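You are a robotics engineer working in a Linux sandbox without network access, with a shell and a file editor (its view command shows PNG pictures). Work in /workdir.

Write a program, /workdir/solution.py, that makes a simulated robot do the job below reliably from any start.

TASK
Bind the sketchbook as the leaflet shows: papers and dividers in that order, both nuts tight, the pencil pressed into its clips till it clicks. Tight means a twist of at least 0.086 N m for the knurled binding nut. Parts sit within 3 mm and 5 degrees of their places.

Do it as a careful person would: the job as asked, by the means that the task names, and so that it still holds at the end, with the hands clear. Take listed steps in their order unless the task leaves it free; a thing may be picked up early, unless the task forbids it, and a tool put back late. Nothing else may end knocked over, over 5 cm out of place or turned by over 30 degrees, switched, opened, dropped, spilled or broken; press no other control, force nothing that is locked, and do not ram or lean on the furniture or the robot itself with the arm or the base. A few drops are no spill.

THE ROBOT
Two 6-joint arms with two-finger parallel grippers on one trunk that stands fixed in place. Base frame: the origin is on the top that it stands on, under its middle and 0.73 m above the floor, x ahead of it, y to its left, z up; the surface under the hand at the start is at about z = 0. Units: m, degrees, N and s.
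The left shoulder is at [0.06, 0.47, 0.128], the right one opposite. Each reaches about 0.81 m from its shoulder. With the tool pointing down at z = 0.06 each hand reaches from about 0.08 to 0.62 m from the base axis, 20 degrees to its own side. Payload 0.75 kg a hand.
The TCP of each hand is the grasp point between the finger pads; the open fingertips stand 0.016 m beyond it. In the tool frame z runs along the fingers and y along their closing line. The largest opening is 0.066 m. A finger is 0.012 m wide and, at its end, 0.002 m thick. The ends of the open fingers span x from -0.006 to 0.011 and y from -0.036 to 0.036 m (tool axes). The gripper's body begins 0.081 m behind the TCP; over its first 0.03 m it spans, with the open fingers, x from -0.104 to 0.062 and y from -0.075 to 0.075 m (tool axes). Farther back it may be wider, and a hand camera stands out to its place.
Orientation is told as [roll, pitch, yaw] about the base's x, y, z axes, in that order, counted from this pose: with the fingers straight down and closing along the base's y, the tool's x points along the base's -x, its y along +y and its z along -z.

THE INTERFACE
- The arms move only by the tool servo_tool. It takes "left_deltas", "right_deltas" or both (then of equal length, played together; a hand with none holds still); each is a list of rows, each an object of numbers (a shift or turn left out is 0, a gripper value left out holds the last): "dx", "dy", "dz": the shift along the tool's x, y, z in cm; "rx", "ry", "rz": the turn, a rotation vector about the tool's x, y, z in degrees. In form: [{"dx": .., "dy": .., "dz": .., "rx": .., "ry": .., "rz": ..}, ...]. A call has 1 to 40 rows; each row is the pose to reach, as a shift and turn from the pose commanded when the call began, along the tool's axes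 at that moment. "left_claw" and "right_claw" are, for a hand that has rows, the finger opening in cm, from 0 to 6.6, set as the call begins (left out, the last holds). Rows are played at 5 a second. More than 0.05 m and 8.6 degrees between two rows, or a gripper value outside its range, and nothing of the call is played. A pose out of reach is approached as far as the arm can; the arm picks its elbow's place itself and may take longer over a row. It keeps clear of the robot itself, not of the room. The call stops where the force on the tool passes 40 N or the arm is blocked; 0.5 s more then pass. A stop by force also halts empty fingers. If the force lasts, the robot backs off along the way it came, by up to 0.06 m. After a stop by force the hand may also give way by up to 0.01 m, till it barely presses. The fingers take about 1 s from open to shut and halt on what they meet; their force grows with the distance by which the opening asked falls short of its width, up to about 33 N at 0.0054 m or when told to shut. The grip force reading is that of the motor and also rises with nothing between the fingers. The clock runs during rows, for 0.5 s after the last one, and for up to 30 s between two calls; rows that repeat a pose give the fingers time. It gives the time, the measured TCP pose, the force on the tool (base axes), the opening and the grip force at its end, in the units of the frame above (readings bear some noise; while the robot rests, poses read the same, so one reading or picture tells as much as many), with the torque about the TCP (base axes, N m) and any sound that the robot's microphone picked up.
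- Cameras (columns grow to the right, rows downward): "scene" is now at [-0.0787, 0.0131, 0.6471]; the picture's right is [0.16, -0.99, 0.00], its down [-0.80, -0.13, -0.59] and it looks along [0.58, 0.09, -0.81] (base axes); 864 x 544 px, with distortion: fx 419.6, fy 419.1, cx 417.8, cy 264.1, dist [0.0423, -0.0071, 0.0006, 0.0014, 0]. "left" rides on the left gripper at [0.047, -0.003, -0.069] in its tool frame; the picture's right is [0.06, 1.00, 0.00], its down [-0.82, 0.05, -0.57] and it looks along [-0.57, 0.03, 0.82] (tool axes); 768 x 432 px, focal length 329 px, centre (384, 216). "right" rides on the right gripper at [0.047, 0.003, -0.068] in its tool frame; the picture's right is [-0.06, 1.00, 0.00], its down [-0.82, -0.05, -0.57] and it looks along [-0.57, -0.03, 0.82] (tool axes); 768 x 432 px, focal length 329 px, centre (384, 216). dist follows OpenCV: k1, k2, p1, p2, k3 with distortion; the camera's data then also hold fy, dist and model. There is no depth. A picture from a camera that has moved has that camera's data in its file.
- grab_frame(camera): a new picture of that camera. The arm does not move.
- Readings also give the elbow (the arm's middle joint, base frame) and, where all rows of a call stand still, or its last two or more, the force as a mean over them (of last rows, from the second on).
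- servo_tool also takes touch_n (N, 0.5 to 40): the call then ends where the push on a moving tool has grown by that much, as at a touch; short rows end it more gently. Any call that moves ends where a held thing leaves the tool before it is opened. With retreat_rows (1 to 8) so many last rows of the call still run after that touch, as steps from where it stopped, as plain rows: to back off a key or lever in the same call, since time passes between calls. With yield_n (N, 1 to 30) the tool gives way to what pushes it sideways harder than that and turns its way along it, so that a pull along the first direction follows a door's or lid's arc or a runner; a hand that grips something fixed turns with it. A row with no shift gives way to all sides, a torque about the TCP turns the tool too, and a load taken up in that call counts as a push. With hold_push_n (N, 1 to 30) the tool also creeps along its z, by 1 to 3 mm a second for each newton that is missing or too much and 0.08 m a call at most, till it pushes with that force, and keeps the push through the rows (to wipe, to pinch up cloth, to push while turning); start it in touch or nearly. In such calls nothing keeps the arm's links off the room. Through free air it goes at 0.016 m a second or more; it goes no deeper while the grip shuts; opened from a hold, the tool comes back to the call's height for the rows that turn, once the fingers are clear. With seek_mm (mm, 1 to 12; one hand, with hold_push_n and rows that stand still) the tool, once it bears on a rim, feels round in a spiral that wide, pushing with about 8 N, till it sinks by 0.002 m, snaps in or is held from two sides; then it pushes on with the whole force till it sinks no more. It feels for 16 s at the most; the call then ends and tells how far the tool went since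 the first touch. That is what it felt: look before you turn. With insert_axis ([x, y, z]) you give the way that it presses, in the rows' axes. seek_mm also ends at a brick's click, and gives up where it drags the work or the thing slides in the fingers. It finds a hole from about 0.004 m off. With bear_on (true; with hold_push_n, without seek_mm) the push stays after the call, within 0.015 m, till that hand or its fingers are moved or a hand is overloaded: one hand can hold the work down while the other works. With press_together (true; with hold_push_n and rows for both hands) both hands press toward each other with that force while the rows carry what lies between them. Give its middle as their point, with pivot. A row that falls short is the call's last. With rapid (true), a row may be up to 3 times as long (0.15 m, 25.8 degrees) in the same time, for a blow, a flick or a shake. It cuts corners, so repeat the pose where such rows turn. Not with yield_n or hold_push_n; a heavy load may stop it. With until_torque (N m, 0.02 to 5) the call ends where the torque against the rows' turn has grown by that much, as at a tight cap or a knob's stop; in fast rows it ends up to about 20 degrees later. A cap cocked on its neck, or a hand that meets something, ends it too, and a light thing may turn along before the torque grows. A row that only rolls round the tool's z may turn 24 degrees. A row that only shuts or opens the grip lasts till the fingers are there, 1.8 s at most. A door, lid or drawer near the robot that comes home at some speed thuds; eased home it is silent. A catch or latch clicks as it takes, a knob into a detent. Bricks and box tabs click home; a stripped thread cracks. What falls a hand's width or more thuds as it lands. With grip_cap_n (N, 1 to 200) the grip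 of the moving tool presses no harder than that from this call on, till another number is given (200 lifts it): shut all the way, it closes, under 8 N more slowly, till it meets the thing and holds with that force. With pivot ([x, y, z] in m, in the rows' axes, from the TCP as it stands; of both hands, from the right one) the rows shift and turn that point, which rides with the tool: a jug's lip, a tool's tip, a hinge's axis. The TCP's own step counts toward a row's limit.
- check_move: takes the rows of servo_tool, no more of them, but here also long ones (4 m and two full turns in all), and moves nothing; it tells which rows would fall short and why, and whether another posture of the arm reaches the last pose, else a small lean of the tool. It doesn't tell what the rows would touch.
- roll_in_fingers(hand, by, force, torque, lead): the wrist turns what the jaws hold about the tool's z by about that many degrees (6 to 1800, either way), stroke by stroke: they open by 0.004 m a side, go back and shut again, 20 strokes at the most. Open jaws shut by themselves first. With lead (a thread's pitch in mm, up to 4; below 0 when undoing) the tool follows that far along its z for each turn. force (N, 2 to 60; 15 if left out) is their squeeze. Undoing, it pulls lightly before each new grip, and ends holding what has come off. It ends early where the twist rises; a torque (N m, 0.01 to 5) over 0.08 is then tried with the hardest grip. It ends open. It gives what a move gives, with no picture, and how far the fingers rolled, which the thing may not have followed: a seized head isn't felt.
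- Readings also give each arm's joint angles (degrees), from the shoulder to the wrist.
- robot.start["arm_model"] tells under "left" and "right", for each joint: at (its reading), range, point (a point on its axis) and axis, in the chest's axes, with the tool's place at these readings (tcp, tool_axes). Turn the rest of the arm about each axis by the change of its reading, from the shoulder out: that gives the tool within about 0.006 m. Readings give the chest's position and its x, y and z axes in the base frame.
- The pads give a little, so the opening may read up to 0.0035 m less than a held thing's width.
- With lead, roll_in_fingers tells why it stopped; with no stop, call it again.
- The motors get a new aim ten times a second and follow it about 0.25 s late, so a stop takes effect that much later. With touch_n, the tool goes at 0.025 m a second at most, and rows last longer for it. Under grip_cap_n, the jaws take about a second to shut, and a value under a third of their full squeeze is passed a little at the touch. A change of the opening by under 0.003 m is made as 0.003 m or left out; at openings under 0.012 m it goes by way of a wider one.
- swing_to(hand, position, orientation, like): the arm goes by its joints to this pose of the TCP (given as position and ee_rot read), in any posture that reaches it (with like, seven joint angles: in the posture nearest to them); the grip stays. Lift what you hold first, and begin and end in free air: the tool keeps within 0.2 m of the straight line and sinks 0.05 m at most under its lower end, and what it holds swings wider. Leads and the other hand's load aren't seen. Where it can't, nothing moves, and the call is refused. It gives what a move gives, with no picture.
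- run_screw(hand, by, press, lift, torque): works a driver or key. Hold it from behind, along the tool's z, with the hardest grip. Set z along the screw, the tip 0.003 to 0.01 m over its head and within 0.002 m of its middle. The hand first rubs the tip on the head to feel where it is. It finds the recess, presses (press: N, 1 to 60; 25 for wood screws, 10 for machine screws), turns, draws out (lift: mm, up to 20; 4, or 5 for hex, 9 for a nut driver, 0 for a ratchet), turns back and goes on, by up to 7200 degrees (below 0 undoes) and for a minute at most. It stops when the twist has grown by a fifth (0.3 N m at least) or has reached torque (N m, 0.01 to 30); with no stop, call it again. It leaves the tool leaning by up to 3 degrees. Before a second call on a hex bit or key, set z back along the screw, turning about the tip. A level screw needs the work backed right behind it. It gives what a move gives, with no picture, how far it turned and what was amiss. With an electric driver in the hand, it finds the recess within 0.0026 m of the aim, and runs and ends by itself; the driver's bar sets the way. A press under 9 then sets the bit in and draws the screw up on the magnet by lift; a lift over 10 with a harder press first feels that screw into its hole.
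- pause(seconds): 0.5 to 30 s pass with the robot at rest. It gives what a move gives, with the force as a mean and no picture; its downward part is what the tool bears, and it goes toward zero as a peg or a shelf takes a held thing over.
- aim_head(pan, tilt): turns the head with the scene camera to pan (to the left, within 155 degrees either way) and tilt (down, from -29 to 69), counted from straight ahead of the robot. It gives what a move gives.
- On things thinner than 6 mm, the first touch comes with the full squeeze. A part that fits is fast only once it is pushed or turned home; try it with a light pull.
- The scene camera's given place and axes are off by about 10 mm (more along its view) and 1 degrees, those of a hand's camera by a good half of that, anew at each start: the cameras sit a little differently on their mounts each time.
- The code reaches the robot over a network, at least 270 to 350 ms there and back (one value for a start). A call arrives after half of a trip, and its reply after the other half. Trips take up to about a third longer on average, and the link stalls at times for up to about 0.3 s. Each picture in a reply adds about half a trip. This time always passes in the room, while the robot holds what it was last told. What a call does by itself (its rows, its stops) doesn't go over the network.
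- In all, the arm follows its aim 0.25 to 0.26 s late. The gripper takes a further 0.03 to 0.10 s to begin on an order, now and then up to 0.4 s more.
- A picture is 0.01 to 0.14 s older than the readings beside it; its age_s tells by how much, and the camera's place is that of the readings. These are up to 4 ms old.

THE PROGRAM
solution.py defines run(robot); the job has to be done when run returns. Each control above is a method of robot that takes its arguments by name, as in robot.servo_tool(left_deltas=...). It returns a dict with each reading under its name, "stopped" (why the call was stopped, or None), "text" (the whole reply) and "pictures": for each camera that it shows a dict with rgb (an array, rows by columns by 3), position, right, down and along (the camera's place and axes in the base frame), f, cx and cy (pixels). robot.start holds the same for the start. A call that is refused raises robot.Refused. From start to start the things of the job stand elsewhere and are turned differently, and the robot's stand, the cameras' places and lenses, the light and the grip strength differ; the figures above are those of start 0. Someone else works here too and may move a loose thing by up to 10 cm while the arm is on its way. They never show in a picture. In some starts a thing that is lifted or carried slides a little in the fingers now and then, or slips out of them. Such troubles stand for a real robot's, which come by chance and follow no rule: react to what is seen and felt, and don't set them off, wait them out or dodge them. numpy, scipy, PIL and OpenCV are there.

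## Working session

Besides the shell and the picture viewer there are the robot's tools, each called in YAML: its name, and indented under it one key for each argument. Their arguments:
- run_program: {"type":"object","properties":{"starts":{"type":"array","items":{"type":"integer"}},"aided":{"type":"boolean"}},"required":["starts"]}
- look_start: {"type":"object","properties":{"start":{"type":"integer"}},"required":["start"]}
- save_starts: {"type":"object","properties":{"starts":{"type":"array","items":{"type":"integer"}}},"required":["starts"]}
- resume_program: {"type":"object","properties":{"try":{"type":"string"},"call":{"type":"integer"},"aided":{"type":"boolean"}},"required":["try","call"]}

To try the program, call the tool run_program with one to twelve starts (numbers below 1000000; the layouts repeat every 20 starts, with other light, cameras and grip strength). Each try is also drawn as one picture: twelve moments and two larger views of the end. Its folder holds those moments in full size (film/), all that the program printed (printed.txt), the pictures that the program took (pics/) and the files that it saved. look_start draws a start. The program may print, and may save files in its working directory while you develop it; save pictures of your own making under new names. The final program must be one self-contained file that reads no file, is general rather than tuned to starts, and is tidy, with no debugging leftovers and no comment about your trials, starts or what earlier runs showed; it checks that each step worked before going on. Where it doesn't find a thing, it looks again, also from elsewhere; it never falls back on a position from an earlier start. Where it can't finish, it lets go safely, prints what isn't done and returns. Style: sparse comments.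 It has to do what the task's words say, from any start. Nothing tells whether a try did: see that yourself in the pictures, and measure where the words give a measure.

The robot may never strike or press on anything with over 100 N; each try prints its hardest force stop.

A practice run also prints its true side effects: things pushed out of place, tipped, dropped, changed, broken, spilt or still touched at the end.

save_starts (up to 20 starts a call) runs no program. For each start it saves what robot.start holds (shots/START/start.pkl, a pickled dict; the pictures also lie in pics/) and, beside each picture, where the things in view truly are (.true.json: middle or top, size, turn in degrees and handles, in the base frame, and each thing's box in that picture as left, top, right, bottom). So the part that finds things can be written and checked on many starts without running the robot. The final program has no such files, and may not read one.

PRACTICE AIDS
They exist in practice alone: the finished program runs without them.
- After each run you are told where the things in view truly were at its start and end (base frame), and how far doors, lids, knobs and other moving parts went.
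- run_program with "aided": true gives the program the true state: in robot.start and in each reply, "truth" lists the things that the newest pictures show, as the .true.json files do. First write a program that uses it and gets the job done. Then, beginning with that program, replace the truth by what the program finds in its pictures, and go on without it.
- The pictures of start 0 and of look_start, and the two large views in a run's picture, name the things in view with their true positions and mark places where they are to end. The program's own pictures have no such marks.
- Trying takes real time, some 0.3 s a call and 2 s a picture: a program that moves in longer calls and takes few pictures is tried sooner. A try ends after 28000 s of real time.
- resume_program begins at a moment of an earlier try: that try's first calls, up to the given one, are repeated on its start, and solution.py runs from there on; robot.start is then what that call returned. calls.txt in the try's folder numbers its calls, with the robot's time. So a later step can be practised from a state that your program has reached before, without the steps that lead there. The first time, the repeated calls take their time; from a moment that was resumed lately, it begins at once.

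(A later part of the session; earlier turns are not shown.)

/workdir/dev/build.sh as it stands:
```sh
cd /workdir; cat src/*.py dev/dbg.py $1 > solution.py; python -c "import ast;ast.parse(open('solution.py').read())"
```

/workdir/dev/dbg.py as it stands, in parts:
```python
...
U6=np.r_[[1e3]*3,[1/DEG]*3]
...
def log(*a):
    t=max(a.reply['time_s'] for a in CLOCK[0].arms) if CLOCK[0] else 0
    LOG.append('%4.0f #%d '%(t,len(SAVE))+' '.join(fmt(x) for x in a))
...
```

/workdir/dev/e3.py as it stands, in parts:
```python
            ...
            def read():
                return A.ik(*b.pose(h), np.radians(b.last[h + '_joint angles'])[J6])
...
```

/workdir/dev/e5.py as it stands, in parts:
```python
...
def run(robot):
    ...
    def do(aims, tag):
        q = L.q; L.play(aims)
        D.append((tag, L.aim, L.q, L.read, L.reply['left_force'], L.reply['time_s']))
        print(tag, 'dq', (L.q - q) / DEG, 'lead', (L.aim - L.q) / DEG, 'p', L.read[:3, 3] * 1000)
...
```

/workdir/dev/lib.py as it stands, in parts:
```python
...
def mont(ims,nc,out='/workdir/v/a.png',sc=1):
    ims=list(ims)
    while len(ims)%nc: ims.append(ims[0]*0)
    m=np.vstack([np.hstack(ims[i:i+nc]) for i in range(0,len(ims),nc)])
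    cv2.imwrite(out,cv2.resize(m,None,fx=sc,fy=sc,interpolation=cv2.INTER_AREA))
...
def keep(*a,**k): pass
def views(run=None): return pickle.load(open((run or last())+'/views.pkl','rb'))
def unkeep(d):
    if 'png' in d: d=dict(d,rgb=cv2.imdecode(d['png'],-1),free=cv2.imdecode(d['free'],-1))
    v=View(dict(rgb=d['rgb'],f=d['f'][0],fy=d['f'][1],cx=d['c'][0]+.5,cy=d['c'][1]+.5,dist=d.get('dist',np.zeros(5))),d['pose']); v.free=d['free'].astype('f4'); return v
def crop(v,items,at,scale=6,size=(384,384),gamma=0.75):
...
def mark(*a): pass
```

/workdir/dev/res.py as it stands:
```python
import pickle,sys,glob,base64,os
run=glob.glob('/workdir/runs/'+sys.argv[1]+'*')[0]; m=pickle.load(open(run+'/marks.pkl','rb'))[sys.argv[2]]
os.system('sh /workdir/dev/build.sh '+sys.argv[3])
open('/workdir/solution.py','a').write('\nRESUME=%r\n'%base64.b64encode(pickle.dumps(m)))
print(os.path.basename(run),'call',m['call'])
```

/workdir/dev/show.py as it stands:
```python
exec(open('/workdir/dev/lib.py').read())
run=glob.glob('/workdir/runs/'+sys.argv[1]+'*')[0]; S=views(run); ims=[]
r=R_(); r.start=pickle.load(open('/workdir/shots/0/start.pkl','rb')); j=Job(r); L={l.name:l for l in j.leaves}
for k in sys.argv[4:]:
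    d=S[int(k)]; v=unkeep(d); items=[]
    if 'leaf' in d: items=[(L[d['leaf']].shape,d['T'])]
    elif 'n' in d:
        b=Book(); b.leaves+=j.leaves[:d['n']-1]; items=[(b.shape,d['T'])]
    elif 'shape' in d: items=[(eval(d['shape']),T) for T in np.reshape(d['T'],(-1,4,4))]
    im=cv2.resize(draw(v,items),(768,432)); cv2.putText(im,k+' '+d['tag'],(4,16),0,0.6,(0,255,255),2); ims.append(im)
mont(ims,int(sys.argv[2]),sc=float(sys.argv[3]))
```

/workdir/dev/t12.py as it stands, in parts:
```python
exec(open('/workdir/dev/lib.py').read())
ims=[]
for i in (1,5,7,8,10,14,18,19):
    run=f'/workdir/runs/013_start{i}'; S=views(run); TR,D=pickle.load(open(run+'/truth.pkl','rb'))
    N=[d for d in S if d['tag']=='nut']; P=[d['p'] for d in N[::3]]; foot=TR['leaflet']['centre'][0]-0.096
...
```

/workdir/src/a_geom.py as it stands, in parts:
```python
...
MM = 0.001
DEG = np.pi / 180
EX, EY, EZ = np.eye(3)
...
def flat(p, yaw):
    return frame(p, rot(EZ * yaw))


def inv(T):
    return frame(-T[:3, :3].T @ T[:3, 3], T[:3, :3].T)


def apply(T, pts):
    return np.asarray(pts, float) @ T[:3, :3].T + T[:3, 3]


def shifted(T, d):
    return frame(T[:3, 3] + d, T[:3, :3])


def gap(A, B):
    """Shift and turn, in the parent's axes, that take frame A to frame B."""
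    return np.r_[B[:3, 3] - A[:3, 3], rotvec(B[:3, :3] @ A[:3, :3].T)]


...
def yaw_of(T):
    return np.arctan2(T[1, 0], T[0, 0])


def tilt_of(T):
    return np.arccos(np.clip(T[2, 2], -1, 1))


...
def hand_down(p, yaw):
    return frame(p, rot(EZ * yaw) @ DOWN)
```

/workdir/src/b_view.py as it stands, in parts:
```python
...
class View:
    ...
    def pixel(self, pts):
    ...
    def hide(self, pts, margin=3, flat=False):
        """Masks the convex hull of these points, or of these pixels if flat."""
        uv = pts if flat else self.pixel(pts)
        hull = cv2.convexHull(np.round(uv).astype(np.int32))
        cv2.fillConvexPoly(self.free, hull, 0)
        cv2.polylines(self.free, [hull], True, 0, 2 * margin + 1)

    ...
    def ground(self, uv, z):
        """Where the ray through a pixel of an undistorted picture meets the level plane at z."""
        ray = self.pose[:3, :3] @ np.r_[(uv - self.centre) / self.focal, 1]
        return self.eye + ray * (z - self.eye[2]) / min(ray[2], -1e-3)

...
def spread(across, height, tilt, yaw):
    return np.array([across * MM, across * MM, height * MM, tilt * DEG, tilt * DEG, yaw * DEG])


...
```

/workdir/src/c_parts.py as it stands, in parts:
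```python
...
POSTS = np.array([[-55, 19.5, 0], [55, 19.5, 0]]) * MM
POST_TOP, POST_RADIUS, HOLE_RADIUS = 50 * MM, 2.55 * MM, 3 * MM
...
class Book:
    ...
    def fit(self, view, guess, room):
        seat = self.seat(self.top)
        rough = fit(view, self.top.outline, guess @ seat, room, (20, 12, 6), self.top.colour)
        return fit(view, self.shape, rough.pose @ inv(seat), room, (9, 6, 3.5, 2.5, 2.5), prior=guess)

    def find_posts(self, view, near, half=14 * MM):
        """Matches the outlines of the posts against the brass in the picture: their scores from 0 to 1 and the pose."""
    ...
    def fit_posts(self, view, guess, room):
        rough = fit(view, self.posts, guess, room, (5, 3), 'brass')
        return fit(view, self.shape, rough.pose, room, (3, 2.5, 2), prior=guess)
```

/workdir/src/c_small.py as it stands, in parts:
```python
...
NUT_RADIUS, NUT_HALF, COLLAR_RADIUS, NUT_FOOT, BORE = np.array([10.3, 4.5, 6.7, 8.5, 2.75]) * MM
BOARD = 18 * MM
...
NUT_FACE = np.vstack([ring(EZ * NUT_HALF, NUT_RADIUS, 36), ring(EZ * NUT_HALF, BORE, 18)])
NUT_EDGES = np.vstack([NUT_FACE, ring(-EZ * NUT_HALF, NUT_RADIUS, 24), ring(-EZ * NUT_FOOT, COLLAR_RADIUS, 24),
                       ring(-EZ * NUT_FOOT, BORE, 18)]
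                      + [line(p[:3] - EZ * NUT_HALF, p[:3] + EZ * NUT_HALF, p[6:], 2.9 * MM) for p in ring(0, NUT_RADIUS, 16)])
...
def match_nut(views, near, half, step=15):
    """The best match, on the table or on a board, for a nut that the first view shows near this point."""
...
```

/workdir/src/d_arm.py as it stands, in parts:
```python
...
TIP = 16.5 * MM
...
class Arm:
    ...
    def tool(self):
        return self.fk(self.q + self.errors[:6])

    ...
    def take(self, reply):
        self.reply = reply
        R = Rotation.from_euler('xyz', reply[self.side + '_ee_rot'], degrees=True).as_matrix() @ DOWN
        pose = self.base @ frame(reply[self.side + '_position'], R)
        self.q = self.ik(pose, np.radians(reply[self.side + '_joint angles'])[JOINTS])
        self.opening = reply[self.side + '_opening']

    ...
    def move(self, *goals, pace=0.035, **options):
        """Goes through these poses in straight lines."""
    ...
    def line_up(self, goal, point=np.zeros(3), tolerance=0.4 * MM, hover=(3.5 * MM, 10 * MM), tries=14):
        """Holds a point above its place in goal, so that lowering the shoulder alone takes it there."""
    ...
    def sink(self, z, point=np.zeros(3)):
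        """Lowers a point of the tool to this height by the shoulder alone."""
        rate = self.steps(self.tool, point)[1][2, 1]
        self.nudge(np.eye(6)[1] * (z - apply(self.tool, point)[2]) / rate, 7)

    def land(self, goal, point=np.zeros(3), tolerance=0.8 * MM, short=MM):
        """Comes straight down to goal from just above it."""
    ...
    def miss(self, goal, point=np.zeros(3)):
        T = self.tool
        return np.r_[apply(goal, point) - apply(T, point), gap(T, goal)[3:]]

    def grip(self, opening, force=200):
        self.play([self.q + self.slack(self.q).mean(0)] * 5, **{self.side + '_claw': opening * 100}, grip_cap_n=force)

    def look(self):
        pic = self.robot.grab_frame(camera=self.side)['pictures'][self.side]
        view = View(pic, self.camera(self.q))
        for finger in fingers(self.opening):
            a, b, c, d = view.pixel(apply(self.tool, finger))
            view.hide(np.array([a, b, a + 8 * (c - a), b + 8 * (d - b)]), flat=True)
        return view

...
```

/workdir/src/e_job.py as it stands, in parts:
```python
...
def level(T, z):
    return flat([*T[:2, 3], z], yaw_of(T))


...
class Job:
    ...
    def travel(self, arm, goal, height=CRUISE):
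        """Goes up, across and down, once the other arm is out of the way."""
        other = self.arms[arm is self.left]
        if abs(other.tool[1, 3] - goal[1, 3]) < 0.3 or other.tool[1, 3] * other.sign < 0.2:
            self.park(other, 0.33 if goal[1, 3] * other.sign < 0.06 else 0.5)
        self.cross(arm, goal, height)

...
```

run_program:
  starts: [2,3]

```text
start 2: the program ran to its end; ended at 517 s after 300 calls; force stops 0; side effects: none; picture: runs/014_start2/film.png
truly, at the start (base frame, m): back cover middle [0.319, -0.018, 0.025], turned -166.0 degrees; white paper block middle [0.344, 0.305, 0.03], turned -90.0 degrees; red divider card middle [0.32, -0.248, 0.027], turned -95.0 degrees; brown paper block middle [0.431, 0.305, 0.03], turned -90.0 degrees; yellow divider card middle [0.233, -0.24, 0.027], turned -95.0 degrees; black paper block middle [0.257, 0.305, 0.03], turned -90.0 degrees; front cover middle [0.407, -0.256, 0.033], turned -95.0 degrees; walnut spine strip middle [0.332, -0.124, 0.028], turned -5.0 degrees; knurled binding nut middle [0.245, 0.18, 0.025], turned -90.0 degrees; knurled binding nut middle [0.3, 0.18, 0.025], turned -90.0 degrees; orange pocket pencil middle [0.405, 0.18, 0.029], turned 0.0 degrees; cover parts board middle [0.328, -0.22, 0.016], turned -95.0 degrees; paper parts board middle [0.35, 0.275, 0.016], turned -90.0 degrees; leaflet middle [0.618, -0.011, 0.133], turned -90.0 degrees
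truly, at the end (base frame, m): back cover middle [0.226, 0.033, 0.025], turned -91.0 degrees; white paper block middle [0.225, 0.034, 0.008], turned -91.0 degrees; red divider card middle [0.226, 0.029, 0.013], turned -91.0 degrees; brown paper block middle [0.226, 0.033, 0.018], turned -91.0 degrees; yellow divider card middle [0.226, 0.029, 0.023], turned -91.0 degrees; black paper block middle [0.225, 0.033, 0.028], turned -91.0 degrees; front cover middle [0.226, 0.033, 0.039], turned -91.0 degrees; walnut spine strip middle [0.245, 0.032, 0.038], turned 89.0 degrees; knurled binding nut middle [0.245, 0.18, 0.025], turned -90.0 degrees; knurled binding nut middle [0.3, 0.18, 0.025], turned -90.0 degrees; orange pocket pencil middle [0.405, 0.18, 0.029], turned 0.0 degrees; paper parts board middle [0.35, 0.275, 0.016], turned -90.0 degrees; cover parts board middle [0.328, -0.22, 0.016], turned -95.0 degrees

start 3: the program crashed; ended at 51 s after 22 calls; force stops 0; side effects: none; picture: runs/014_start3/film.png
truly, at the start (base frame, m): back cover middle [0.312, 0.102, 0.025], turned 101.0 degrees; white paper block middle [0.339, 0.365, 0.03], turned -89.0 degrees; red divider card middle [0.346, -0.19, 0.027], turned -74.0 degrees; brown paper block middle [0.426, 0.367, 0.03], turned -89.0 degrees; yellow divider card middle [0.262, -0.214, 0.027], turned -74.0 degrees; black paper block middle [0.252, 0.363, 0.03], turned -89.0 degrees; front cover middle [0.43, -0.168, 0.033], turned -74.0 degrees; walnut spine strip middle [0.314, -0.07, 0.028], turned 16.0 degrees; knurled binding nut middle [0.243, 0.238, 0.025], turned -89.0 degrees; knurled binding nut middle [0.312, 0.259, 0.025], turned 79.0 degrees; orange pocket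 pencil middle [0.403, 0.241, 0.029], turned 1.0 degrees; cover parts board middle [0.344, -0.161, 0.016], turned -74.0 degrees; paper parts board middle [0.346, 0.335, 0.016], turned -89.0 degrees; leaflet middle [0.619, 0.09, 0.133], turned -90.0 degrees
truly, at the end (base frame, m): back cover middle [0.228, 0.069, 0.025], turned -29.0 degrees; white paper block middle [0.339, 0.365, 0.03], turned -89.0 degrees; red divider card middle [0.346, -0.19, 0.027], turned -74.0 degrees; brown paper block middle [0.426, 0.367, 0.03], turned -89.0 degrees; yellow divider card middle [0.262, -0.214, 0.027], turned -74.0 degrees; black paper block middle [0.252, 0.363, 0.03], turned -89.0 degrees; front cover middle [0.43, -0.168, 0.033], turned -74.0 degrees; walnut spine strip middle [0.314, -0.07, 0.028], turned 16.0 degrees; knurled binding nut middle [0.243, 0.238, 0.025], turned -89.0 degrees; knurled binding nut middle [0.312, 0.259, 0.025], turned 79.0 degrees; orange pocket pencil middle [0.403, 0.241, 0.029], turned 1.0 degrees; cover parts board middle [0.344, -0.161, 0.016], turned -74.0 degrees; paper parts board middle [0.346, 0.335, 0.016], turned -89.0 degrees; leaflet middle [0.619, 0.09, 0.133], turned -90.0 degrees
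Traceback (most recent call last):
  File "solution.py", line 1073, in run
    else: _run(robot)
          ~~~~^^^^^^^
  File "solution.py", line 1009, in run
    Job(robot).do()
    ~~~~~~~~~~~~~^^
  File "solution.py", line 992, in do
    self.place_book()
    ~~~~~~~~~~~~~~~^^
  File "solution.py", line 890, in place_book
    arm.move(shifted(start, EZ * 0.045), shifted(end, EZ * 0.045), shifted(end, EZ * 6 * MM), pace=0.02)
    ~~~~~~~~^^^^^^^^^^^^^^^^^^^^^^^^^^^^^^^^^^^^^^^^^^^^^^^^^^^^^^^^^^^^^^^^^^^^^^^^^^^^^^^^^^^^^^^^^^^^
  File "solution.py", line 653, in move
    self.play(aims + aims[-1:] * 3, **options)
    ~~~~~~~~~^^^^^^^^^^^^^^^^^^^^^^^^^^^^^^^^^
  File "solution.py", line 1033, in play
    try: _play(self,aims,**k)
         ~~~~~^^^^^^^^^^^^^^^
  File "solution.py", line 636, in play
    raise Trouble(f'the {self.side} arm was stopped: {self.reply["stopped"]}')
<run_path>.Trouble: the left arm was stopped: stopped in row 34 (left hand): the held thing left the tool; the commanded pose is now the measured one
```

```bash
cd /workdir && cat runs/014_start2/log.txt | cut -c1-170; cat runs/014_start3/log.txt | head -20 | cut -c1-170; grep -c . runs/014_start2/calls.txt
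```

```text
   9 #1 spot white block 0.82 [345.0 282.5 34.0] -92.00
   9 #1 spot red divider 0.85 [317.5 -262.5 28.0] -96.00
   9 #1 spot brown block 0.74 [427.5 280.0 34.0] -88.00
   9 #1 spot yellow divider 0.85 [230.0 -255.0 28.0] -96.00
   9 #1 spot black block 0.64 [255.0 280.0 34.0] -92.00
   9 #1 spot front cover 0.85 [402.5 -277.5 30.0] -96.00
   9 #1 spot spine strip 0.82 [327.5 -142.5 30.0] -4.00
   9 #1 spot back cover 0.76 [317.5 -37.5 4.00] -168.00
   9 #1 free [220.0 15.0 0.00] 33.42
  19 #1 book 0.86 0.88 [-0.95 23.9 0.10 -0.03 -0.02 5.47] [-0.06 0.00 -0.01 1.50 -0.39 0.01]
  21 #2 book 0.88 0.84 [-0.37 1.12 -0.37 0.14 0.03 -3.55] [0.36 0.13 -0.28 1.46 -0.18 3.63]
  24 #3 book 0.89 0.97 [-0.45 -0.16 0.14 -0.11 -0.00 0.33] [0.18 0.15 -0.33 1.65 -0.24 3.31]
  32 #4 at [-0.27 -0.01 -0.13 0.27 0.04 -0.37]
  34 #4 opening 0.06
  48 #4 book 0.90 0.91 [2.91 1.84 -0.27 0.11 0.11 -0.10] [0.21 0.23 -0.54 1.44 -0.47 3.31]
  51 #5 book 0.94 0.87 [-1.59 -2.20 -0.13 0.20 -0.26 0.16] [0.19 0.13 -0.43 1.40 -0.13 2.81]
  56 #6 book 0.94 0.89 [-0.41 -0.27 0.62 -0.21 -0.06 0.56] [0.18 0.18 -0.37 1.42 -0.19 2.60]
  60 #7 book 0.90 0.94 [0.29 0.68 -0.26 -0.14 0.24 -0.17] [0.19 0.19 -0.44 1.39 -0.16 2.65]
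  70 #8 book 0.89 0.89 [8.96 1.01 0.57 0.02 0.09 -1.94] [0.14 0.04 0.06 -3.63 -0.40 -0.03]
  73 #9 book 0.91 0.88 [2.31 0.28 0.18 -0.03 0.14 1.49] [0.03 0.18 -0.06 -3.64 -0.20 1.31]
  79 #10 book 0.92 0.88 [5.78 2.11 -0.86 -0.35 0.28 0.67] [-0.46 0.02 0.02 -4.26 -0.24 1.42]
  82 #11 book 0.91 0.90 [2.93 -0.30 -0.31 0.51 0.68 0.20] [-0.76 0.06 -0.04 -4.33 -0.23 1.59]
  82 #12 MARK ready call 41
  87 #12 white block 0.92 1.00 [1.19 0.00] [6.01 37.0 0.83 0.19 0.11 3.57]
  89 #13 white block 0.75 0.99 [1.34 0.01] [-0.57 -0.30 0.37 0.20 0.06 -0.11]
 103 #14 at [0.43 -0.62 0.18 -0.32 -0.15 0.28]
 104 #14 opening 55.20 18.30
 110 #14   held 1.00 [-0.59 -0.35 -0.54 0.13 0.16 -0.07]
 110 #15   posts [0.94 0.93] 0.84 [0.06 0.97 0.38 -0.18 0.13 -0.15]
 130 #16   lined False [2.00 1.11 8.48 2.00 0.84 9.52]
 133 #16   down [0.15 0.02 -1.83 0.14 -0.09 -3.28]
 133 #16   held 1.00 [0.01 -0.01 0.03 0.05 0.07 0.02]
 133 #17   seen [0.15 0.02 -1.81 0.14 -0.12 -3.39]
 137 #17   lowered [-0.50 -1.37 -42.6 -0.50 -1.13 -42.6] [1.31 -0.44 0.83 -0.01 -0.02 -0.12]
 145 #17   lies 0.94 [-1.42 0.55 1.29 0.06 -0.28 0.03]
 145 #18 MARK white block call 80
 151 #18 red divider 0.94 0.99 [1.59 0.01] [25.8 26.6 0.52 -0.59 -0.10 2.86]
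 154 #19 red divider 0.97 1.00 [1.52 0.02] [-0.49 0.08 0.62 -0.63 -0.23 0.16]
 165 #20 at [-0.81 -0.34 -0.39 0.08 -0.09 0.28]
 167 #20 opening 55.60 6.70
 173 #20   held 1.00 [-0.83 -0.66 -0.55 0.24 0.62 -0.09]
 173 #21   posts [0.83 0.94] 0.81 [-0.90 -1.44 1.02 0.03 0.05 0.34]
 179 #22   lined True [-0.51 0.46 6.66 -0.51 0.11 6.05]
 182 #22   down [1.12 -0.09 -5.45 1.11 -0.25 -3.91]
 182 #22   held 0.91 [-0.30 0.01 0.05 0.02 0.05 0.02]
 182 #23   seen [0.83 -0.08 -5.54 0.82 -0.27 -3.91]
 186 #23   lowered [0.95 -0.75 -36.7 0.95 -0.44 -36.2] [0.53 0.96 2.27 0.24 0.06 -0.16]
 193 #23   lies 0.95 [0.24 -1.69 0.72 -0.03 -0.59 0.13]
 193 #24 MARK red divider call 108
 201 #24 brown block 0.91 1.00 [1.64 0.01] [10.2 42.8 0.81 0.39 -0.01 -0.42]
 203 #25 brown block 0.97 1.00 [1.53 0.01] [-0.16 -0.54 0.42 0.33 0.08 0.01]
 213 #26 at [-0.29 0.04 2.05 0.02 0.04 -0.12]
 215 #26 opening 55.20 17.30
 221 #26   held 1.00 [-0.17 0.20 -0.31 -0.02 0.20 0.31]
 221 #27   posts [0.96 0.90] 0.81 [-0.15 -0.43 0.60 -0.21 0.07 -0.42]
 229 #28   lined True [0.14 0.49 2.94 0.14 0.42 3.90]
 231 #28   down [0.30 0.26 -0.53 0.30 0.17 -0.13]
 231 #28   held 1.00 [0.02 -0.00 0.10 0.07 0.26 -0.02]
 231 #29   seen [0.27 0.24 -0.41 0.27 0.19 -0.49]
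 236 #29   held 1.00 [-0.00 0.01 0.01 -0.06 0.01 -0.01]
 236 #30   posts [0.95 0.95] 0.81 [0.23 -0.19 -0.07 -0.18 0.10 -0.05]
 243 #31   lined True [0.39 0.00 2.92 0.39 0.07 3.56]
 245 #31   down [0.49 -0.30 -0.21 0.49 -0.06 -0.13]
 245 #31   held 1.00 [0.02 -0.01 0.04 0.05 0.10 -0.00]
 245 #32   seen [0.48 -0.31 -0.16 0.48 -0.06 -0.28]
 250 #32   held 1.00 [-0.00 0.01 0.00 -0.07 0.01 -0.01]
 250 #33   posts [0.97 0.95] 0.80 [-0.00 -0.20 0.15 -0.23 0.07 -0.08]
 261 #34   lined True [0.90 0.35 3.69 0.89 0.53 5.26]
 263 #34   down [-0.92 -0.66 -4.25 -0.92 -0.52 -4.60]
 263 #34   held 1.00 [0.01 0.00 0.08 0.01 0.15 -0.01]
 263 #35   seen [-0.94 -0.67 -4.19 -0.94 -0.51 -4.83]
 267 #35   lowered [-0.02 0.36 -30.2 -0.02 0.34 -30.2] [-0.37 -0.03 0.08 0.01 -0.08 0.01]
 274 #35   lies 0.95 [0.47 0.88 0.97 0.12 -0.24 0.16]
 274 #36 MARK brown block call 157
 281 #36 yellow divider 0.91 1.00 [1.83 0.02] [26.2 25.6 1.13 -0.48 -0.25 2.93]
 284 #37 yellow divider 0.95 0.99 [1.70 0.02] [-0.30 0.13 0.94 -0.53 -0.20 0.11]
 296 #38 at [-1.71 0.50 0.17 -0.39 0.32 0.38]
 298 #38 opening 55.60 7.20
 304 #38   held 1.00 [-0.83 -1.27 -0.97 0.46 0.26 -0.95]
 304 #39   posts [0.82 0.96] 0.84 [1.00 -1.01 0.35 0.21 -0.95 0.58]
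 310 #40   lined True [-0.59 0.51 5.88 -0.59 0.34 4.75]
 312 #40   down [0.96 -0.48 -5.62 0.95 -0.66 -4.61]
 312 #40   held 0.96 [0.02 -0.01 0.05 0.07 0.12 0.02]
 312 #41   seen [0.99 -0.45 -5.76 0.98 -0.66 -4.52]
 316 #41   lowered [0.32 -0.00 -24.5 0.32 -0.38 -24.6] [0.23 0.27 1.27 -0.04 -0.19 0.20]
 323 #41   lies 0.98 [1.51 -1.05 0.54 -0.29 -0.51 -0.33]
 323 #42 MARK yellow divider call 185
 330 #42 black block 0.64 0.96 [1.66 0.02] [9.45 36.0 0.81 0.05 -0.23 3.57]
 332 #43 black block 0.68 0.99 [1.33 0.02] [-0.56 0.03 0.32 0.26 -0.10 -0.08]
 346 #44 at [-0.66 -0.47 0.03 -0.13 -0.17 0.27]
 348 #44 opening 55.20 17.80
 354 #44   held 0.99 [-0.47 0.54 0.67 0.33 2.28 0.34]
 354 #45   posts [0.87 0.85] 0.88 [1.67 0.57 0.17 -0.32 -0.53 -0.80]
 374 #46   lined False [1.39 1.57 5.62 1.37 0.53 7.13]
 376 #46   down [1.49 1.60 0.36 1.49 0.50 1.10]
 376 #46   held 0.97 [0.05 -0.00 0.16 -0.09 0.36 0.00]
 376 #47   seen [1.45 1.59 0.58 1.44 0.51 0.63]
 380 #47   held 1.00 [-0.02 -0.00 -0.03 0.01 -0.05 0.00]
 380 #48   posts [0.89 0.86] 0.88 [0.35 -0.03 0.17 -0.27 -0.59 0.10]
 386 #49   lined True [0.82 0.13 4.16 0.80 -0.09 6.07]
 388 #49   down [-0.58 -0.13 -4.88 -0.58 -0.21 -5.06]
 388 #49   held 0.97 [0.19 0.02 0.68 -0.14 1.62 -0.04]
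 388 #50   seen [-0.73 -0.15 -3.96 -0.78 -0.13 -7.25]
 391 #50   lowered [-0.60 0.08 -23.5 -0.60 0.39 -23.7] [-0.22 -0.53 1.26 -0.08 -0.19 -0.16]
 399 #50   lies 0.96 [1.72 0.71 0.82 0.04 -0.31 0.16]
 399 #51 MARK black block call 233
 405 #51 front cover 0.91 0.97 [1.32 0.02] [26.7 30.8 -0.73 -0.89 -0.11 2.93]
 408 #52 front cover 0.93 0.97 [1.21 0.02] [0.00 -0.15 -0.08 -0.75 -0.15 0.00]
 415 #53 at [-0.11 -0.27 0.43 0.17 -0.24 0.21]
 417 #53 opening 55.20 18.50
 424 #53   held 0.97 [-0.56 -0.02 0.10 0.27 0.69 -0.03]
 424 #54   posts [0.86 0.96] 0.77 [2.44 -0.52 0.21 0.08 -0.12 0.43]
 440 #55   lined True [-0.89 0.05 6.45 -0.89 -0.12 5.20]
 442 #55   down [1.00 -1.08 -4.71 0.99 -1.24 -3.61]
 442 #55   held 0.94 [-0.32 -0.01 -0.00 -0.11 -0.03 0.02]
 442 #56   seen [0.69 -1.05 -4.72 0.68 -1.24 -3.67]
 445 #56   lowered [0.94 -0.54 -14.4 0.94 -0.82 -13.8] [0.65 0.82 -0.04 0.34 -0.30 0.15]
 452 #56   lies 0.94 [-0.26 -2.14 0.30 -0.17 -0.44 -0.24]
 452 #57 MARK front cover call 266
 458 #57 spine strip 0.92 0.94 [0.90 0.90] [25.3 28.9 -2.38 0.50 -1.90 0.52]
 461 #58 spine strip 0.91 0.94 [0.98 0.98] [-0.78 -1.09 -0.31 -0.24 -0.86 0.54]
 472 #59 at [1.63 -0.98 0.02 -0.53 -0.17 0.27]
 474 #59 opening 15.20 17.50
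 481 #59   held 0.92 [0.03 1.15 -0.61 -0.21 -0.34 -0.07]
 481 #60   posts [0.70 0.99] 0.88 [-0.24 -0.91 0.59 -0.29 -0.34 -0.28]
 492 #61   lined True [-1.12 0.91 8.45 -1.13 0.59 6.86]
 494 #61   down [0.47 0.20 -4.07 0.46 -0.14 -3.31]
 494 #61   held 0.91 [-1.26 -0.05 0.31 0.30 0.23 0.03]
 494 #62   seen [-0.79 0.27 -4.63 -0.80 -0.11 -3.42]
 497 #62   lowered [-0.56 -0.30 -10.7 -0.56 0.00 -10.6] [0.05 -0.57 0.43 0.02 -0.15 -0.16]
 504 #62   lies 0.91 [1.52 2.29 -3.46 0.96 -0.30 0.38]
 504 #63 MARK spine strip call 296
 516 #64 MARK stacked call 300
   8 #1 spot white block 0.77 [337.5 392.5 34.0] -88.00
   8 #1 spot red divider 0.85 [350.0 -165.0 28.0] -72.00
   8 #1 spot brown block 0.55 [422.5 395.0 34.0] -88.00
   8 #1 spot yellow divider 0.86 [267.5 -192.5 28.0] -72.00
   8 #1 spot black block 0.66 [247.5 382.5 34.0] -88.00
   8 #1 spot front cover 0.82 [435.0 -145.0 30.0] -72.00
   8 #1 spot spine strip 0.91 [317.5 -50.0 30.0] -164.00
   8 #1 spot back cover 0.88 [312.5 125.0 4.00] -80.00
   8 #1 free [185.0 62.5 0.00] 30.72
  18 #1 book 0.83 0.95 [-12.2 -23.0 0.46 -0.07 0.11 178.6] [-0.01 -0.18 -0.23 -0.08 3.73 0.06]
  29 #2 book 0.91 0.90 [-0.50 -4.08 0.27 0.12 0.01 1.02] [0.14 0.08 -0.43 0.45 3.65 0.98]
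  31 #3 book 0.92 0.93 [0.48 1.22 0.25 -0.32 -0.38 -0.02] [-0.01 0.30 -0.76 0.51 3.95 0.86]
  41 #4 at [-0.17 0.77 -0.65 0.16 0.20 0.01]
  43 #4 opening 0.06
Traceback (most recent call last):
  File "solution.py", line 1073, in run
    else: _run(robot)
          ~~~~^^^^^^^
  File "solution.py", line 1009, in run
    Job(robot).do()
300
```

```bash
cd /workdir && cat > dev/t13.py <<'E'
exec(open('/workdir/dev/lib.py').read())
ims=[]
for i in (1,8,10,19,7,18):
    run=f'/workdir/runs/013_start{i}'; S=views(run)
    N=[d for d in S if d['tag']=='nut']
    for k in (0,2,3,5):
        v=unkeep(N[k]); im=crop(v,[],N[k]['p'],1,(330,230)); cv2.putText(im,f'{i}:{k}',(2,12),0,0.4,(0,255,255),1); ims.append(im)
mont(ims,4)
E
python dev/t13.py
```

```text
(no output)
```

View /workdir/v/a.png

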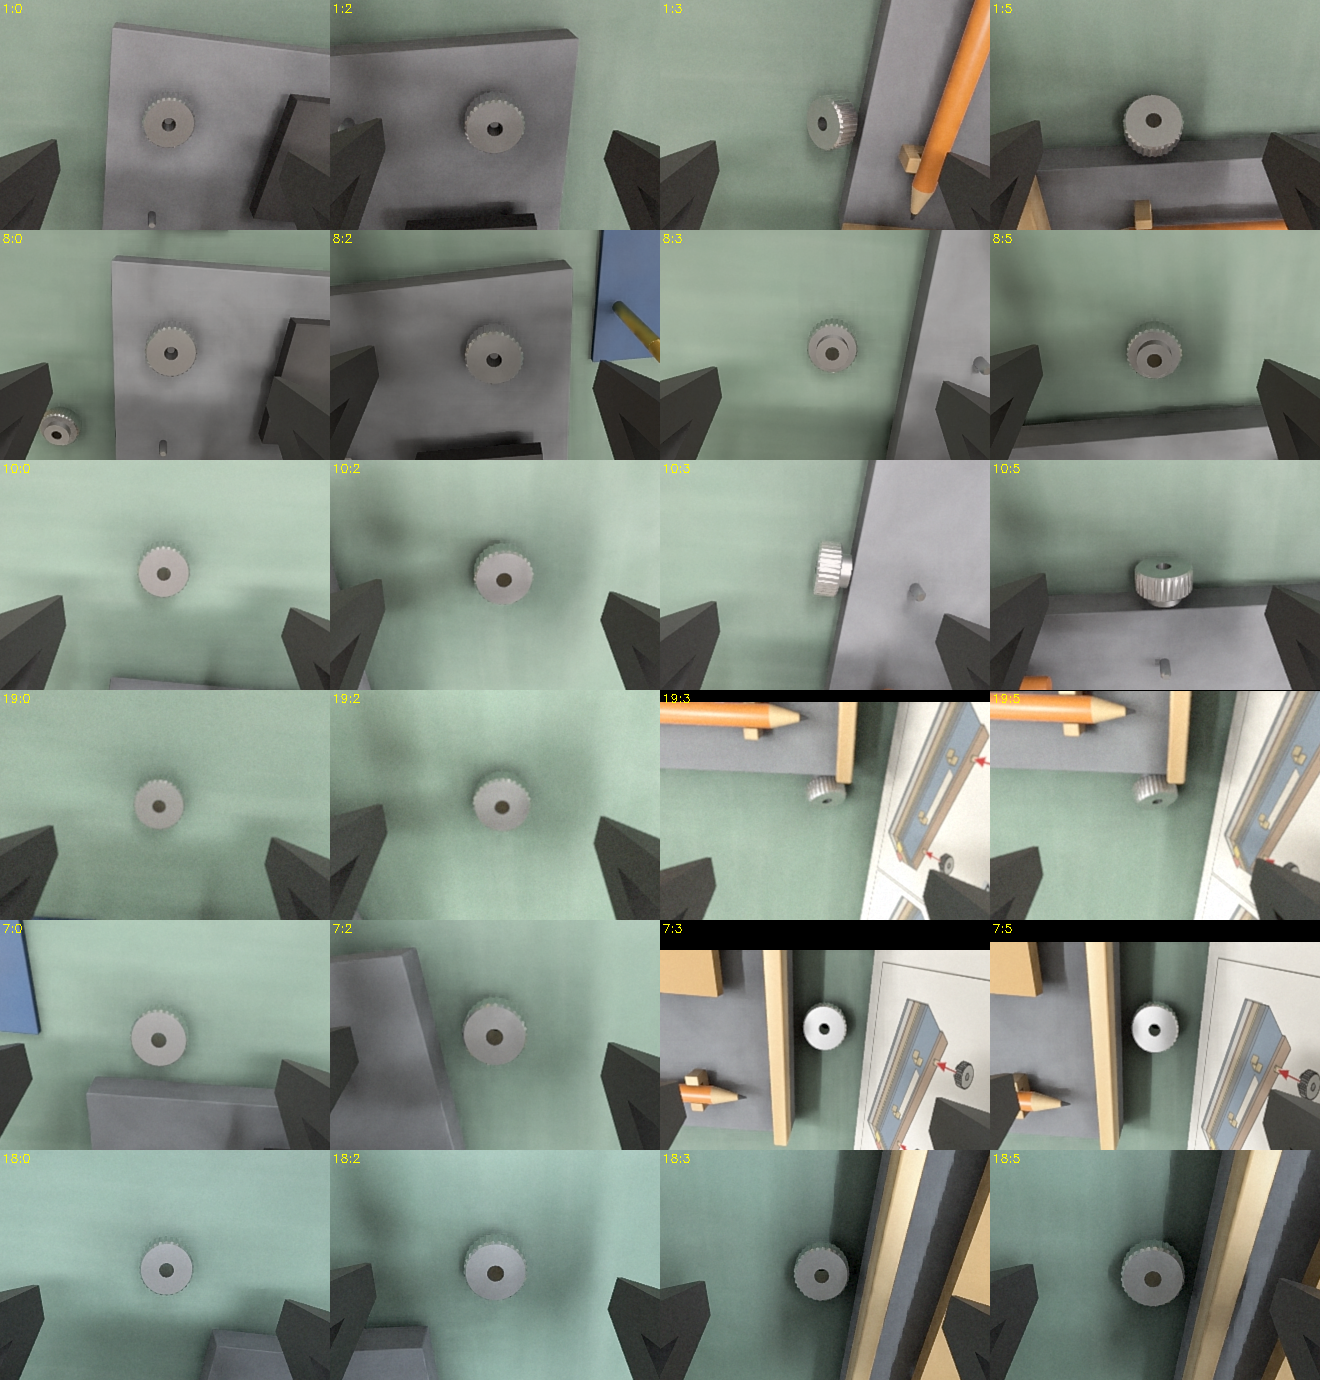

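```bash
cd /workdir && cat > dev/x3.py <<'E'
def face(eye): return NUT_FACE
def resumed(self):
    a=self.left; book=self.book; robot=self.robot
    a.take(robot.start)
    p=np.array([0.255,0.18,BOARD+NUT_FOOT]); yaw=0
    self.travel(a,hand_down(p+EZ*0.06,yaw)); v=a.look()
    sc,T=match_nut([v],p,20*MM); log('nut',sc,T[:3,3]*1e3,tilt_of(T)/DEG)
    T=flat(v.ground(v.pixel(T[:3,3]),BOARD+NUT_FOOT),0)
    for h in (0.02,):
        a.move(hand_down(T[:3,3]+EZ*(h+10*MM),yaw)); v=a.look()
        f=fit(v,face,T,spread(5,1,0.3,0.001),(8,4,2.5,2)); T=f.pose; log('fit',f.share,T[:3,3]*1e3); keep('nut',v,T=T,shape='lambda e:NUT_FACE')
    goal=hand_down(T[:3,3]+EZ*(TIP-NUT_FOOT+2.5*MM),yaw)
    a.grip(36*MM); a.land(goal,tolerance=0.5*MM,short=0.5*MM); log('at',a.miss(goal)*U6)
    held=inv(a.tool)@T; held[1,3]=0
    a.grip(0,20); log('opening',a.opening*1e3)
    a.move(shifted(a.tool,EZ*0.03),pace=0.01)
    def see(held):
        v=a.look(); f=fit(v,face,a.tool@held,spread(2,2,2,0.001),(8,4,2.5,2)); held=inv(a.tool)@f.pose
        log('held',f.share,held[:3,3]*1e3,held[:3,2]/DEG); keep('held',v,T=f.pose,shape='lambda e:NUT_FACE')
        v.hide(apply(f.pose,NUT_EDGES[:,:3])); return v,held
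    v,held=see(held)
    post=POSTS[0]; yaw=yaw_of(book.pose)
    def over(z,back=0):
        G=hand_down([0,0,0],yaw)
        return shifted(G,apply(book.pose,post+[-back,0,POST_TOP+z])-apply(G@held,-EZ*NUT_FOOT))
    self.travel(a,over(8*MM,16*MM),0.09)
    for k in range(3):
        a.move(over(8*MM,16*MM),pace=0.01)
        v,held=see(held)
        score,guess=book.find_posts(v,book.pose); found=book.fit_posts(v,guess,spread(10,0.7,0.4,4))
        log('posts',score,found.share,gap(book.pose,found.pose)*U6); keep('posts',v,T=found.pose,n=8)
        L=level(found.pose,0); book.pose=shifted(L,apply(found.pose,post+EZ*POST_TOP)-apply(L,post+EZ*POST_TOP))
        foot=apply(held,-EZ*NUT_FOOT)
        off=lambda:(apply(inv(book.pose)@a.tool,foot)-post-EZ*POST_TOP)*1e3
        a.move(over(7*MM),pace=0.01); ok=a.line_up(over(-0.5*MM),foot); log('lined',ok,off())
        for _ in range(2):
            a.sink(apply(over(-4*MM),foot)[2],foot); log('down',off(),a.reply['left_force'])
        v,held=see(held); log('seen',off())
        break
    self.held=held; mark(self,'on')
    for k in range(3):
        r=robot.roll_in_fingers(hand='left',by=360,force=15,torque=0.12,lead=0.8); a.take(r); log(r['text'][:400].replace('\n',' | ')); log(off())
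        v,held=see(held); log('seen',off())
E
python dev/res.py 014_start2 stacked dev/x3.py
```

```text
014_start2 call 300
```

resume_program:
  try: "014_start2"
  call: 300

```text
start 2: the program ran to its end; ended at 769 s after 29 calls; force stops 0; side effects: book front is still touched; picture: runs/015_start2/film.png
truly, at the start (base frame, m): back cover middle [0.319, -0.018, 0.025], turned -166.0 degrees; white paper block middle [0.344, 0.305, 0.03], turned -90.0 degrees; red divider card middle [0.32, -0.248, 0.027], turned -95.0 degrees; brown paper block middle [0.431, 0.305, 0.03], turned -90.0 degrees; yellow divider card middle [0.233, -0.24, 0.027], turned -95.0 degrees; black paper block middle [0.257, 0.305, 0.03], turned -90.0 degrees; front cover middle [0.407, -0.256, 0.033], turned -95.0 degrees; walnut spine strip middle [0.332, -0.124, 0.028], turned -5.0 degrees; knurled binding nut middle [0.245, 0.18, 0.025], turned -90.0 degrees; knurled binding nut middle [0.3, 0.18, 0.025], turned -90.0 degrees; orange pocket pencil middle [0.405, 0.18, 0.029], turned 0.0 degrees; cover parts board middle [0.328, -0.22, 0.016], turned -95.0 degrees; paper parts board middle [0.35, 0.275, 0.016], turned -90.0 degrees; leaflet middle [0.618, -0.011, 0.133], turned -90.0 degrees
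truly, at the end (base frame, m): back cover middle [0.222, 0.016, 0.025], turned -90.0 degrees; white paper block middle [0.222, 0.017, 0.008], turned -91.0 degrees; red divider card middle [0.223, 0.012, 0.013], turned -90.0 degrees; brown paper block middle [0.223, 0.016, 0.018], turned -90.0 degrees; yellow divider card middle [0.223, 0.012, 0.023], turned -91.0 degrees; black paper block middle [0.222, 0.016, 0.028], turned -90.0 degrees; front cover middle [0.222, 0.017, 0.039], turned -90.0 degrees; walnut spine strip middle [0.242, 0.015, 0.038], turned 90.0 degrees; knurled binding nut middle [0.227, 0.093, 0.043], turned 14.0 degrees; knurled binding nut middle [0.3, 0.18, 0.025], turned -90.0 degrees; paper parts board middle [0.35, 0.275, 0.016], turned -90.0 degrees; cover parts board middle [0.328, -0.22, 0.016], turned -95.0 degrees; leaflet middle [0.618, -0.011, 0.133], turned -90.0 degrees
```

```bash
cd /workdir && cat runs/015_start2/log.txt | cut -c1-520; python dev/show.py 015_start2 2 0.8 0 2 3 4 5 6
```

```text
 522 #0 nut 0.57 [256.0 190.0 26.5] 0.00
 525 #0 fit 0.61 [255.9 189.7 27.2]
 534 #1 at [0.05 0.54 -0.07 -0.03 0.17 0.09]
 536 #1 opening 19.60
 539 #1 held 0.69 [0.66 0.04 10.1] [-0.04 0.17 -57.3]
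 547 #2 held 0.62 [0.82 -0.07 9.92] [-0.52 0.67 -57.3]
 547 #3 posts [0.00 0.51] 0.39 [-7.01 -0.92 -0.53 0.19 -0.04 7.09]
 554 #4 lined True [1.10 0.74 6.84]
 556 #4 down [-0.26 -0.11 -1.68] [0.40 -0.70 6.00]
 558 #4 down [-0.75 -0.62 -4.88] [-1.40 3.20 3.50]
 558 #4 held 0.62 [0.83 -0.07 9.97] [-0.67 0.79 -57.3]
 558 #5 seen [-0.75 -0.62 -4.88]
 558 #5 MARK on call 323
 620 #5 time_s: 619.7 | left_position: [0.2289, 0.0914, 0.0622] | left_ee_rot: [-0.9, -4.7, -162.3] | left_force: [0.8, -1.7, -1.1] | left_mean force: [0.89, -1.64, -0.08] | left_torque: [-0.09, -0.04, 0.01] | left_opening: 0.052 | left_grasp_force: 0.0 | left_joint angles: [63.8, 18.3, 0.0, 97.9, 4.9, 65.5, -100.7] | left_elbow: [0.127, 0.3351, 0.3941] | right_position: [0.2739, -0.5102, 0.2207] | right_ee_rot: [-1.4, 0.6, 2.
 620 #5 [-3.07 0.26 -6.76]
 620 #5 held 0.46 [-0.89 -0.22 13.3] [-3.85 0.44 -57.2]
 620 #6 seen [-3.07 0.26 -6.76]
 686 #6 time_s: 686.4 | left_position: [0.2275, 0.0912, 0.0633] | left_ee_rot: [3.1, -4.3, 149.7] | left_force: [1.6, -5.0, -0.1] | left_mean force: [1.15, -3.97, 0.49] | left_torque: [0.06, 0.03, 0.04] | left_opening: 0.0516 | left_grasp_force: 0.0 | left_joint angles: [63.8, 18.3, 0.0, 97.7, 5.4, 65.9, -148.7] | left_elbow: [0.127, 0.3351, 0.3941] | right_position: [0.274, -0.5102, 0.2206] | right_ee_rot: [-1.4, 0.7, 2.2] | ri
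 686 #6 [-2.42 -1.33 -5.78]
 686 #6 held 0.30 [0.62 -0.06 14.9] [-3.59 0.60 -57.2]
 686 #7 seen [-2.42 -1.33 -5.78]
 768 #7 time_s: 768.0 | left_position: [0.2255, 0.0924, 0.0549] | left_ee_rot: [1.9, -4.7, 148.3] | left_force: [0.0, 1.4, 0.8] | left_mean force: [0.05, 0.77, 0.9] | left_torque: [0.01, 0.05, 0.03] | left_opening: 0.0656 | left_grasp_force: 0.0 | left_joint angles: [64.3, 19.3, 0.0, 98.0, 4.5, 65.7, -149.3] | left_elbow: [0.127, 0.3299, 0.3919] | right_position: [0.274, -0.5102, 0.2206] | right_ee_rot: [-1.4, 0.7, 2.2] | right_
 768 #7 [-4.02 -2.98 -14.0]
 768 #7 held 0.35 [0.13 -0.31 14.7] [-3.19 0.29 -57.2]
 768 #8 seen [-4.02 -2.98 -14.0]
```

View /workdir/v/a.png

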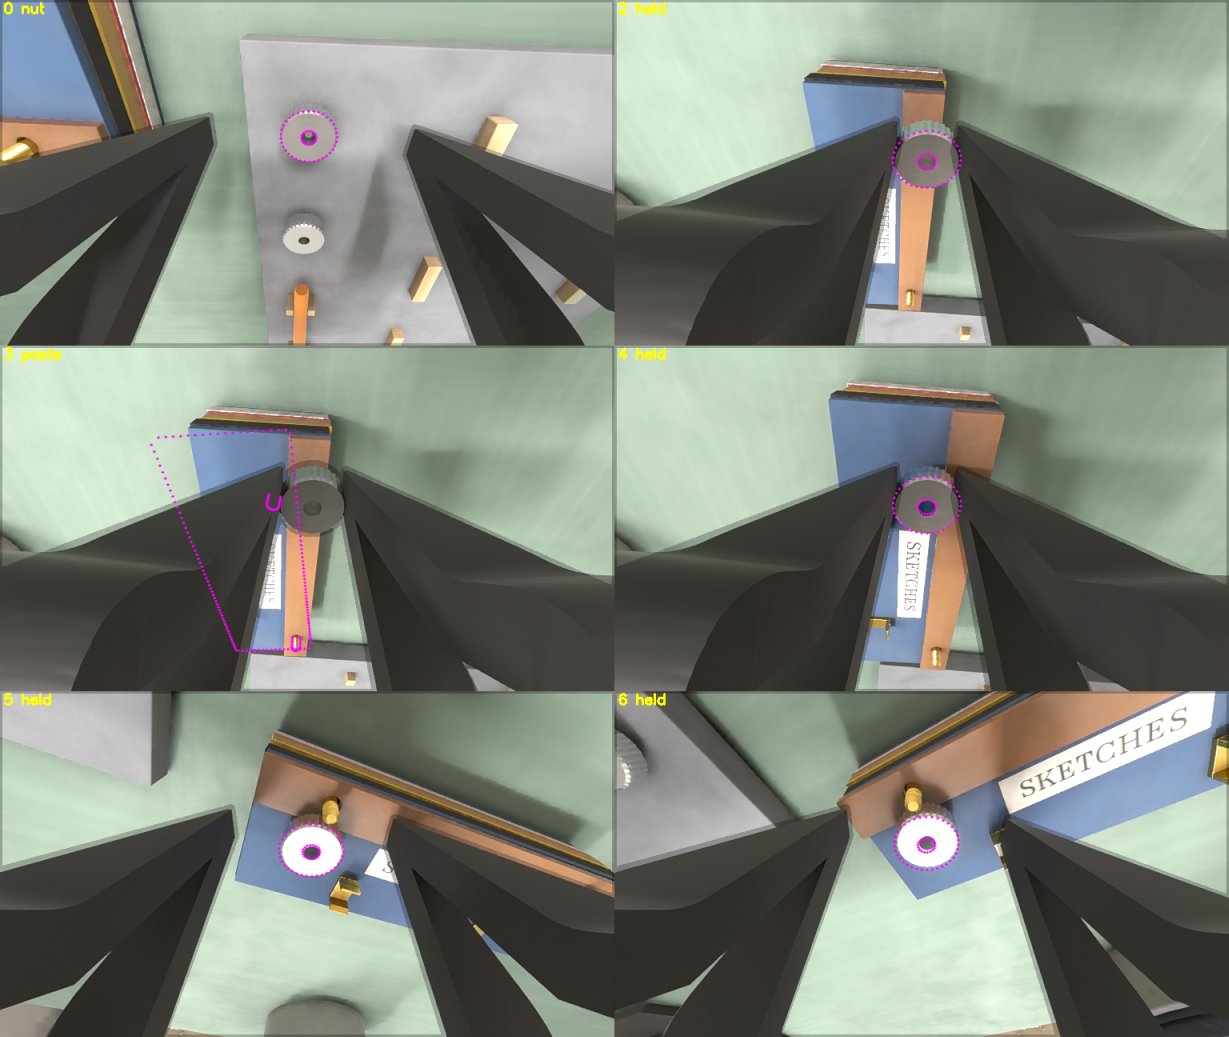

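```bash
cd /workdir && sed -i 's/post+\[-back,0,POST_TOP+z\]/post+[back,0,POST_TOP+z]/; s/log(r\[.text.\]\[:400\].replace(.\\n.,. | .))/log([l for l in r["text"].split("\\n") if not l.startswith(("right_","chest","head"))], [k for k in r if not k.startswith(("left","right"))])/; s/for k in range(3):\n        r=/XX/' dev/x3.py && grep -n "roll_in" dev/x3.py && python dev/res.py 014_start2 stacked dev/x3.py
```

```text
42:        r=robot.roll_in_fingers(hand='left',by=360,force=15,torque=0.12,lead=0.8); a.take(r); log([l for l in r["text"].split("\n") if not l.startswith(("right_","chest","head"))], [k for k in r if not k.startswith(("left","right"))]); log(off())
014_start2 call 300
```

resume_program:
  try: "014_start2"
  call: 300

```text
start 2: the program ran to its end; ended at 700 s after 31 calls; force stops 0; side effects: book front is still touched; picture: runs/016_start2/film.png
truly, at the start (base frame, m): back cover middle [0.319, -0.018, 0.025], turned -166.0 degrees; white paper block middle [0.344, 0.305, 0.03], turned -90.0 degrees; red divider card middle [0.32, -0.248, 0.027], turned -95.0 degrees; brown paper block middle [0.431, 0.305, 0.03], turned -90.0 degrees; yellow divider card middle [0.233, -0.24, 0.027], turned -95.0 degrees; black paper block middle [0.257, 0.305, 0.03], turned -90.0 degrees; front cover middle [0.407, -0.256, 0.033], turned -95.0 degrees; walnut spine strip middle [0.332, -0.124, 0.028], turned -5.0 degrees; knurled binding nut middle [0.245, 0.18, 0.025], turned -90.0 degrees; knurled binding nut middle [0.3, 0.18, 0.025], turned -90.0 degrees; orange pocket pencil middle [0.405, 0.18, 0.029], turned 0.0 degrees; cover parts board middle [0.328, -0.22, 0.016], turned -95.0 degrees; paper parts board middle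 [0.35, 0.275, 0.016], turned -90.0 degrees; leaflet middle [0.618, -0.011, 0.133], turned -90.0 degrees
truly, at the end (base frame, m): back cover middle [0.177, 0.125, 0.025], turned 150.0 degrees; white paper block middle [0.177, 0.125, 0.008], turned 150.0 degrees; red divider card middle [0.174, 0.127, 0.013], turned 150.0 degrees; brown paper block middle [0.177, 0.125, 0.018], turned 150.0 degrees; yellow divider card middle [0.173, 0.127, 0.023], turned 150.0 degrees; black paper block middle [0.177, 0.125, 0.028], turned 151.0 degrees; front cover middle [0.176, 0.126, 0.039], turned 150.0 degrees; walnut spine strip middle [0.167, 0.109, 0.038], turned -29.0 degrees; knurled binding nut middle [0.215, 0.081, 0.051], turned 173.0 degrees; paper parts board middle [0.35, 0.275, 0.016], turned -90.0 degrees; cover parts board middle [0.328, -0.22, 0.016], turned -95.0 degrees; leaflet middle [0.618, -0.011, 0.133], turned -90.0 degrees
```

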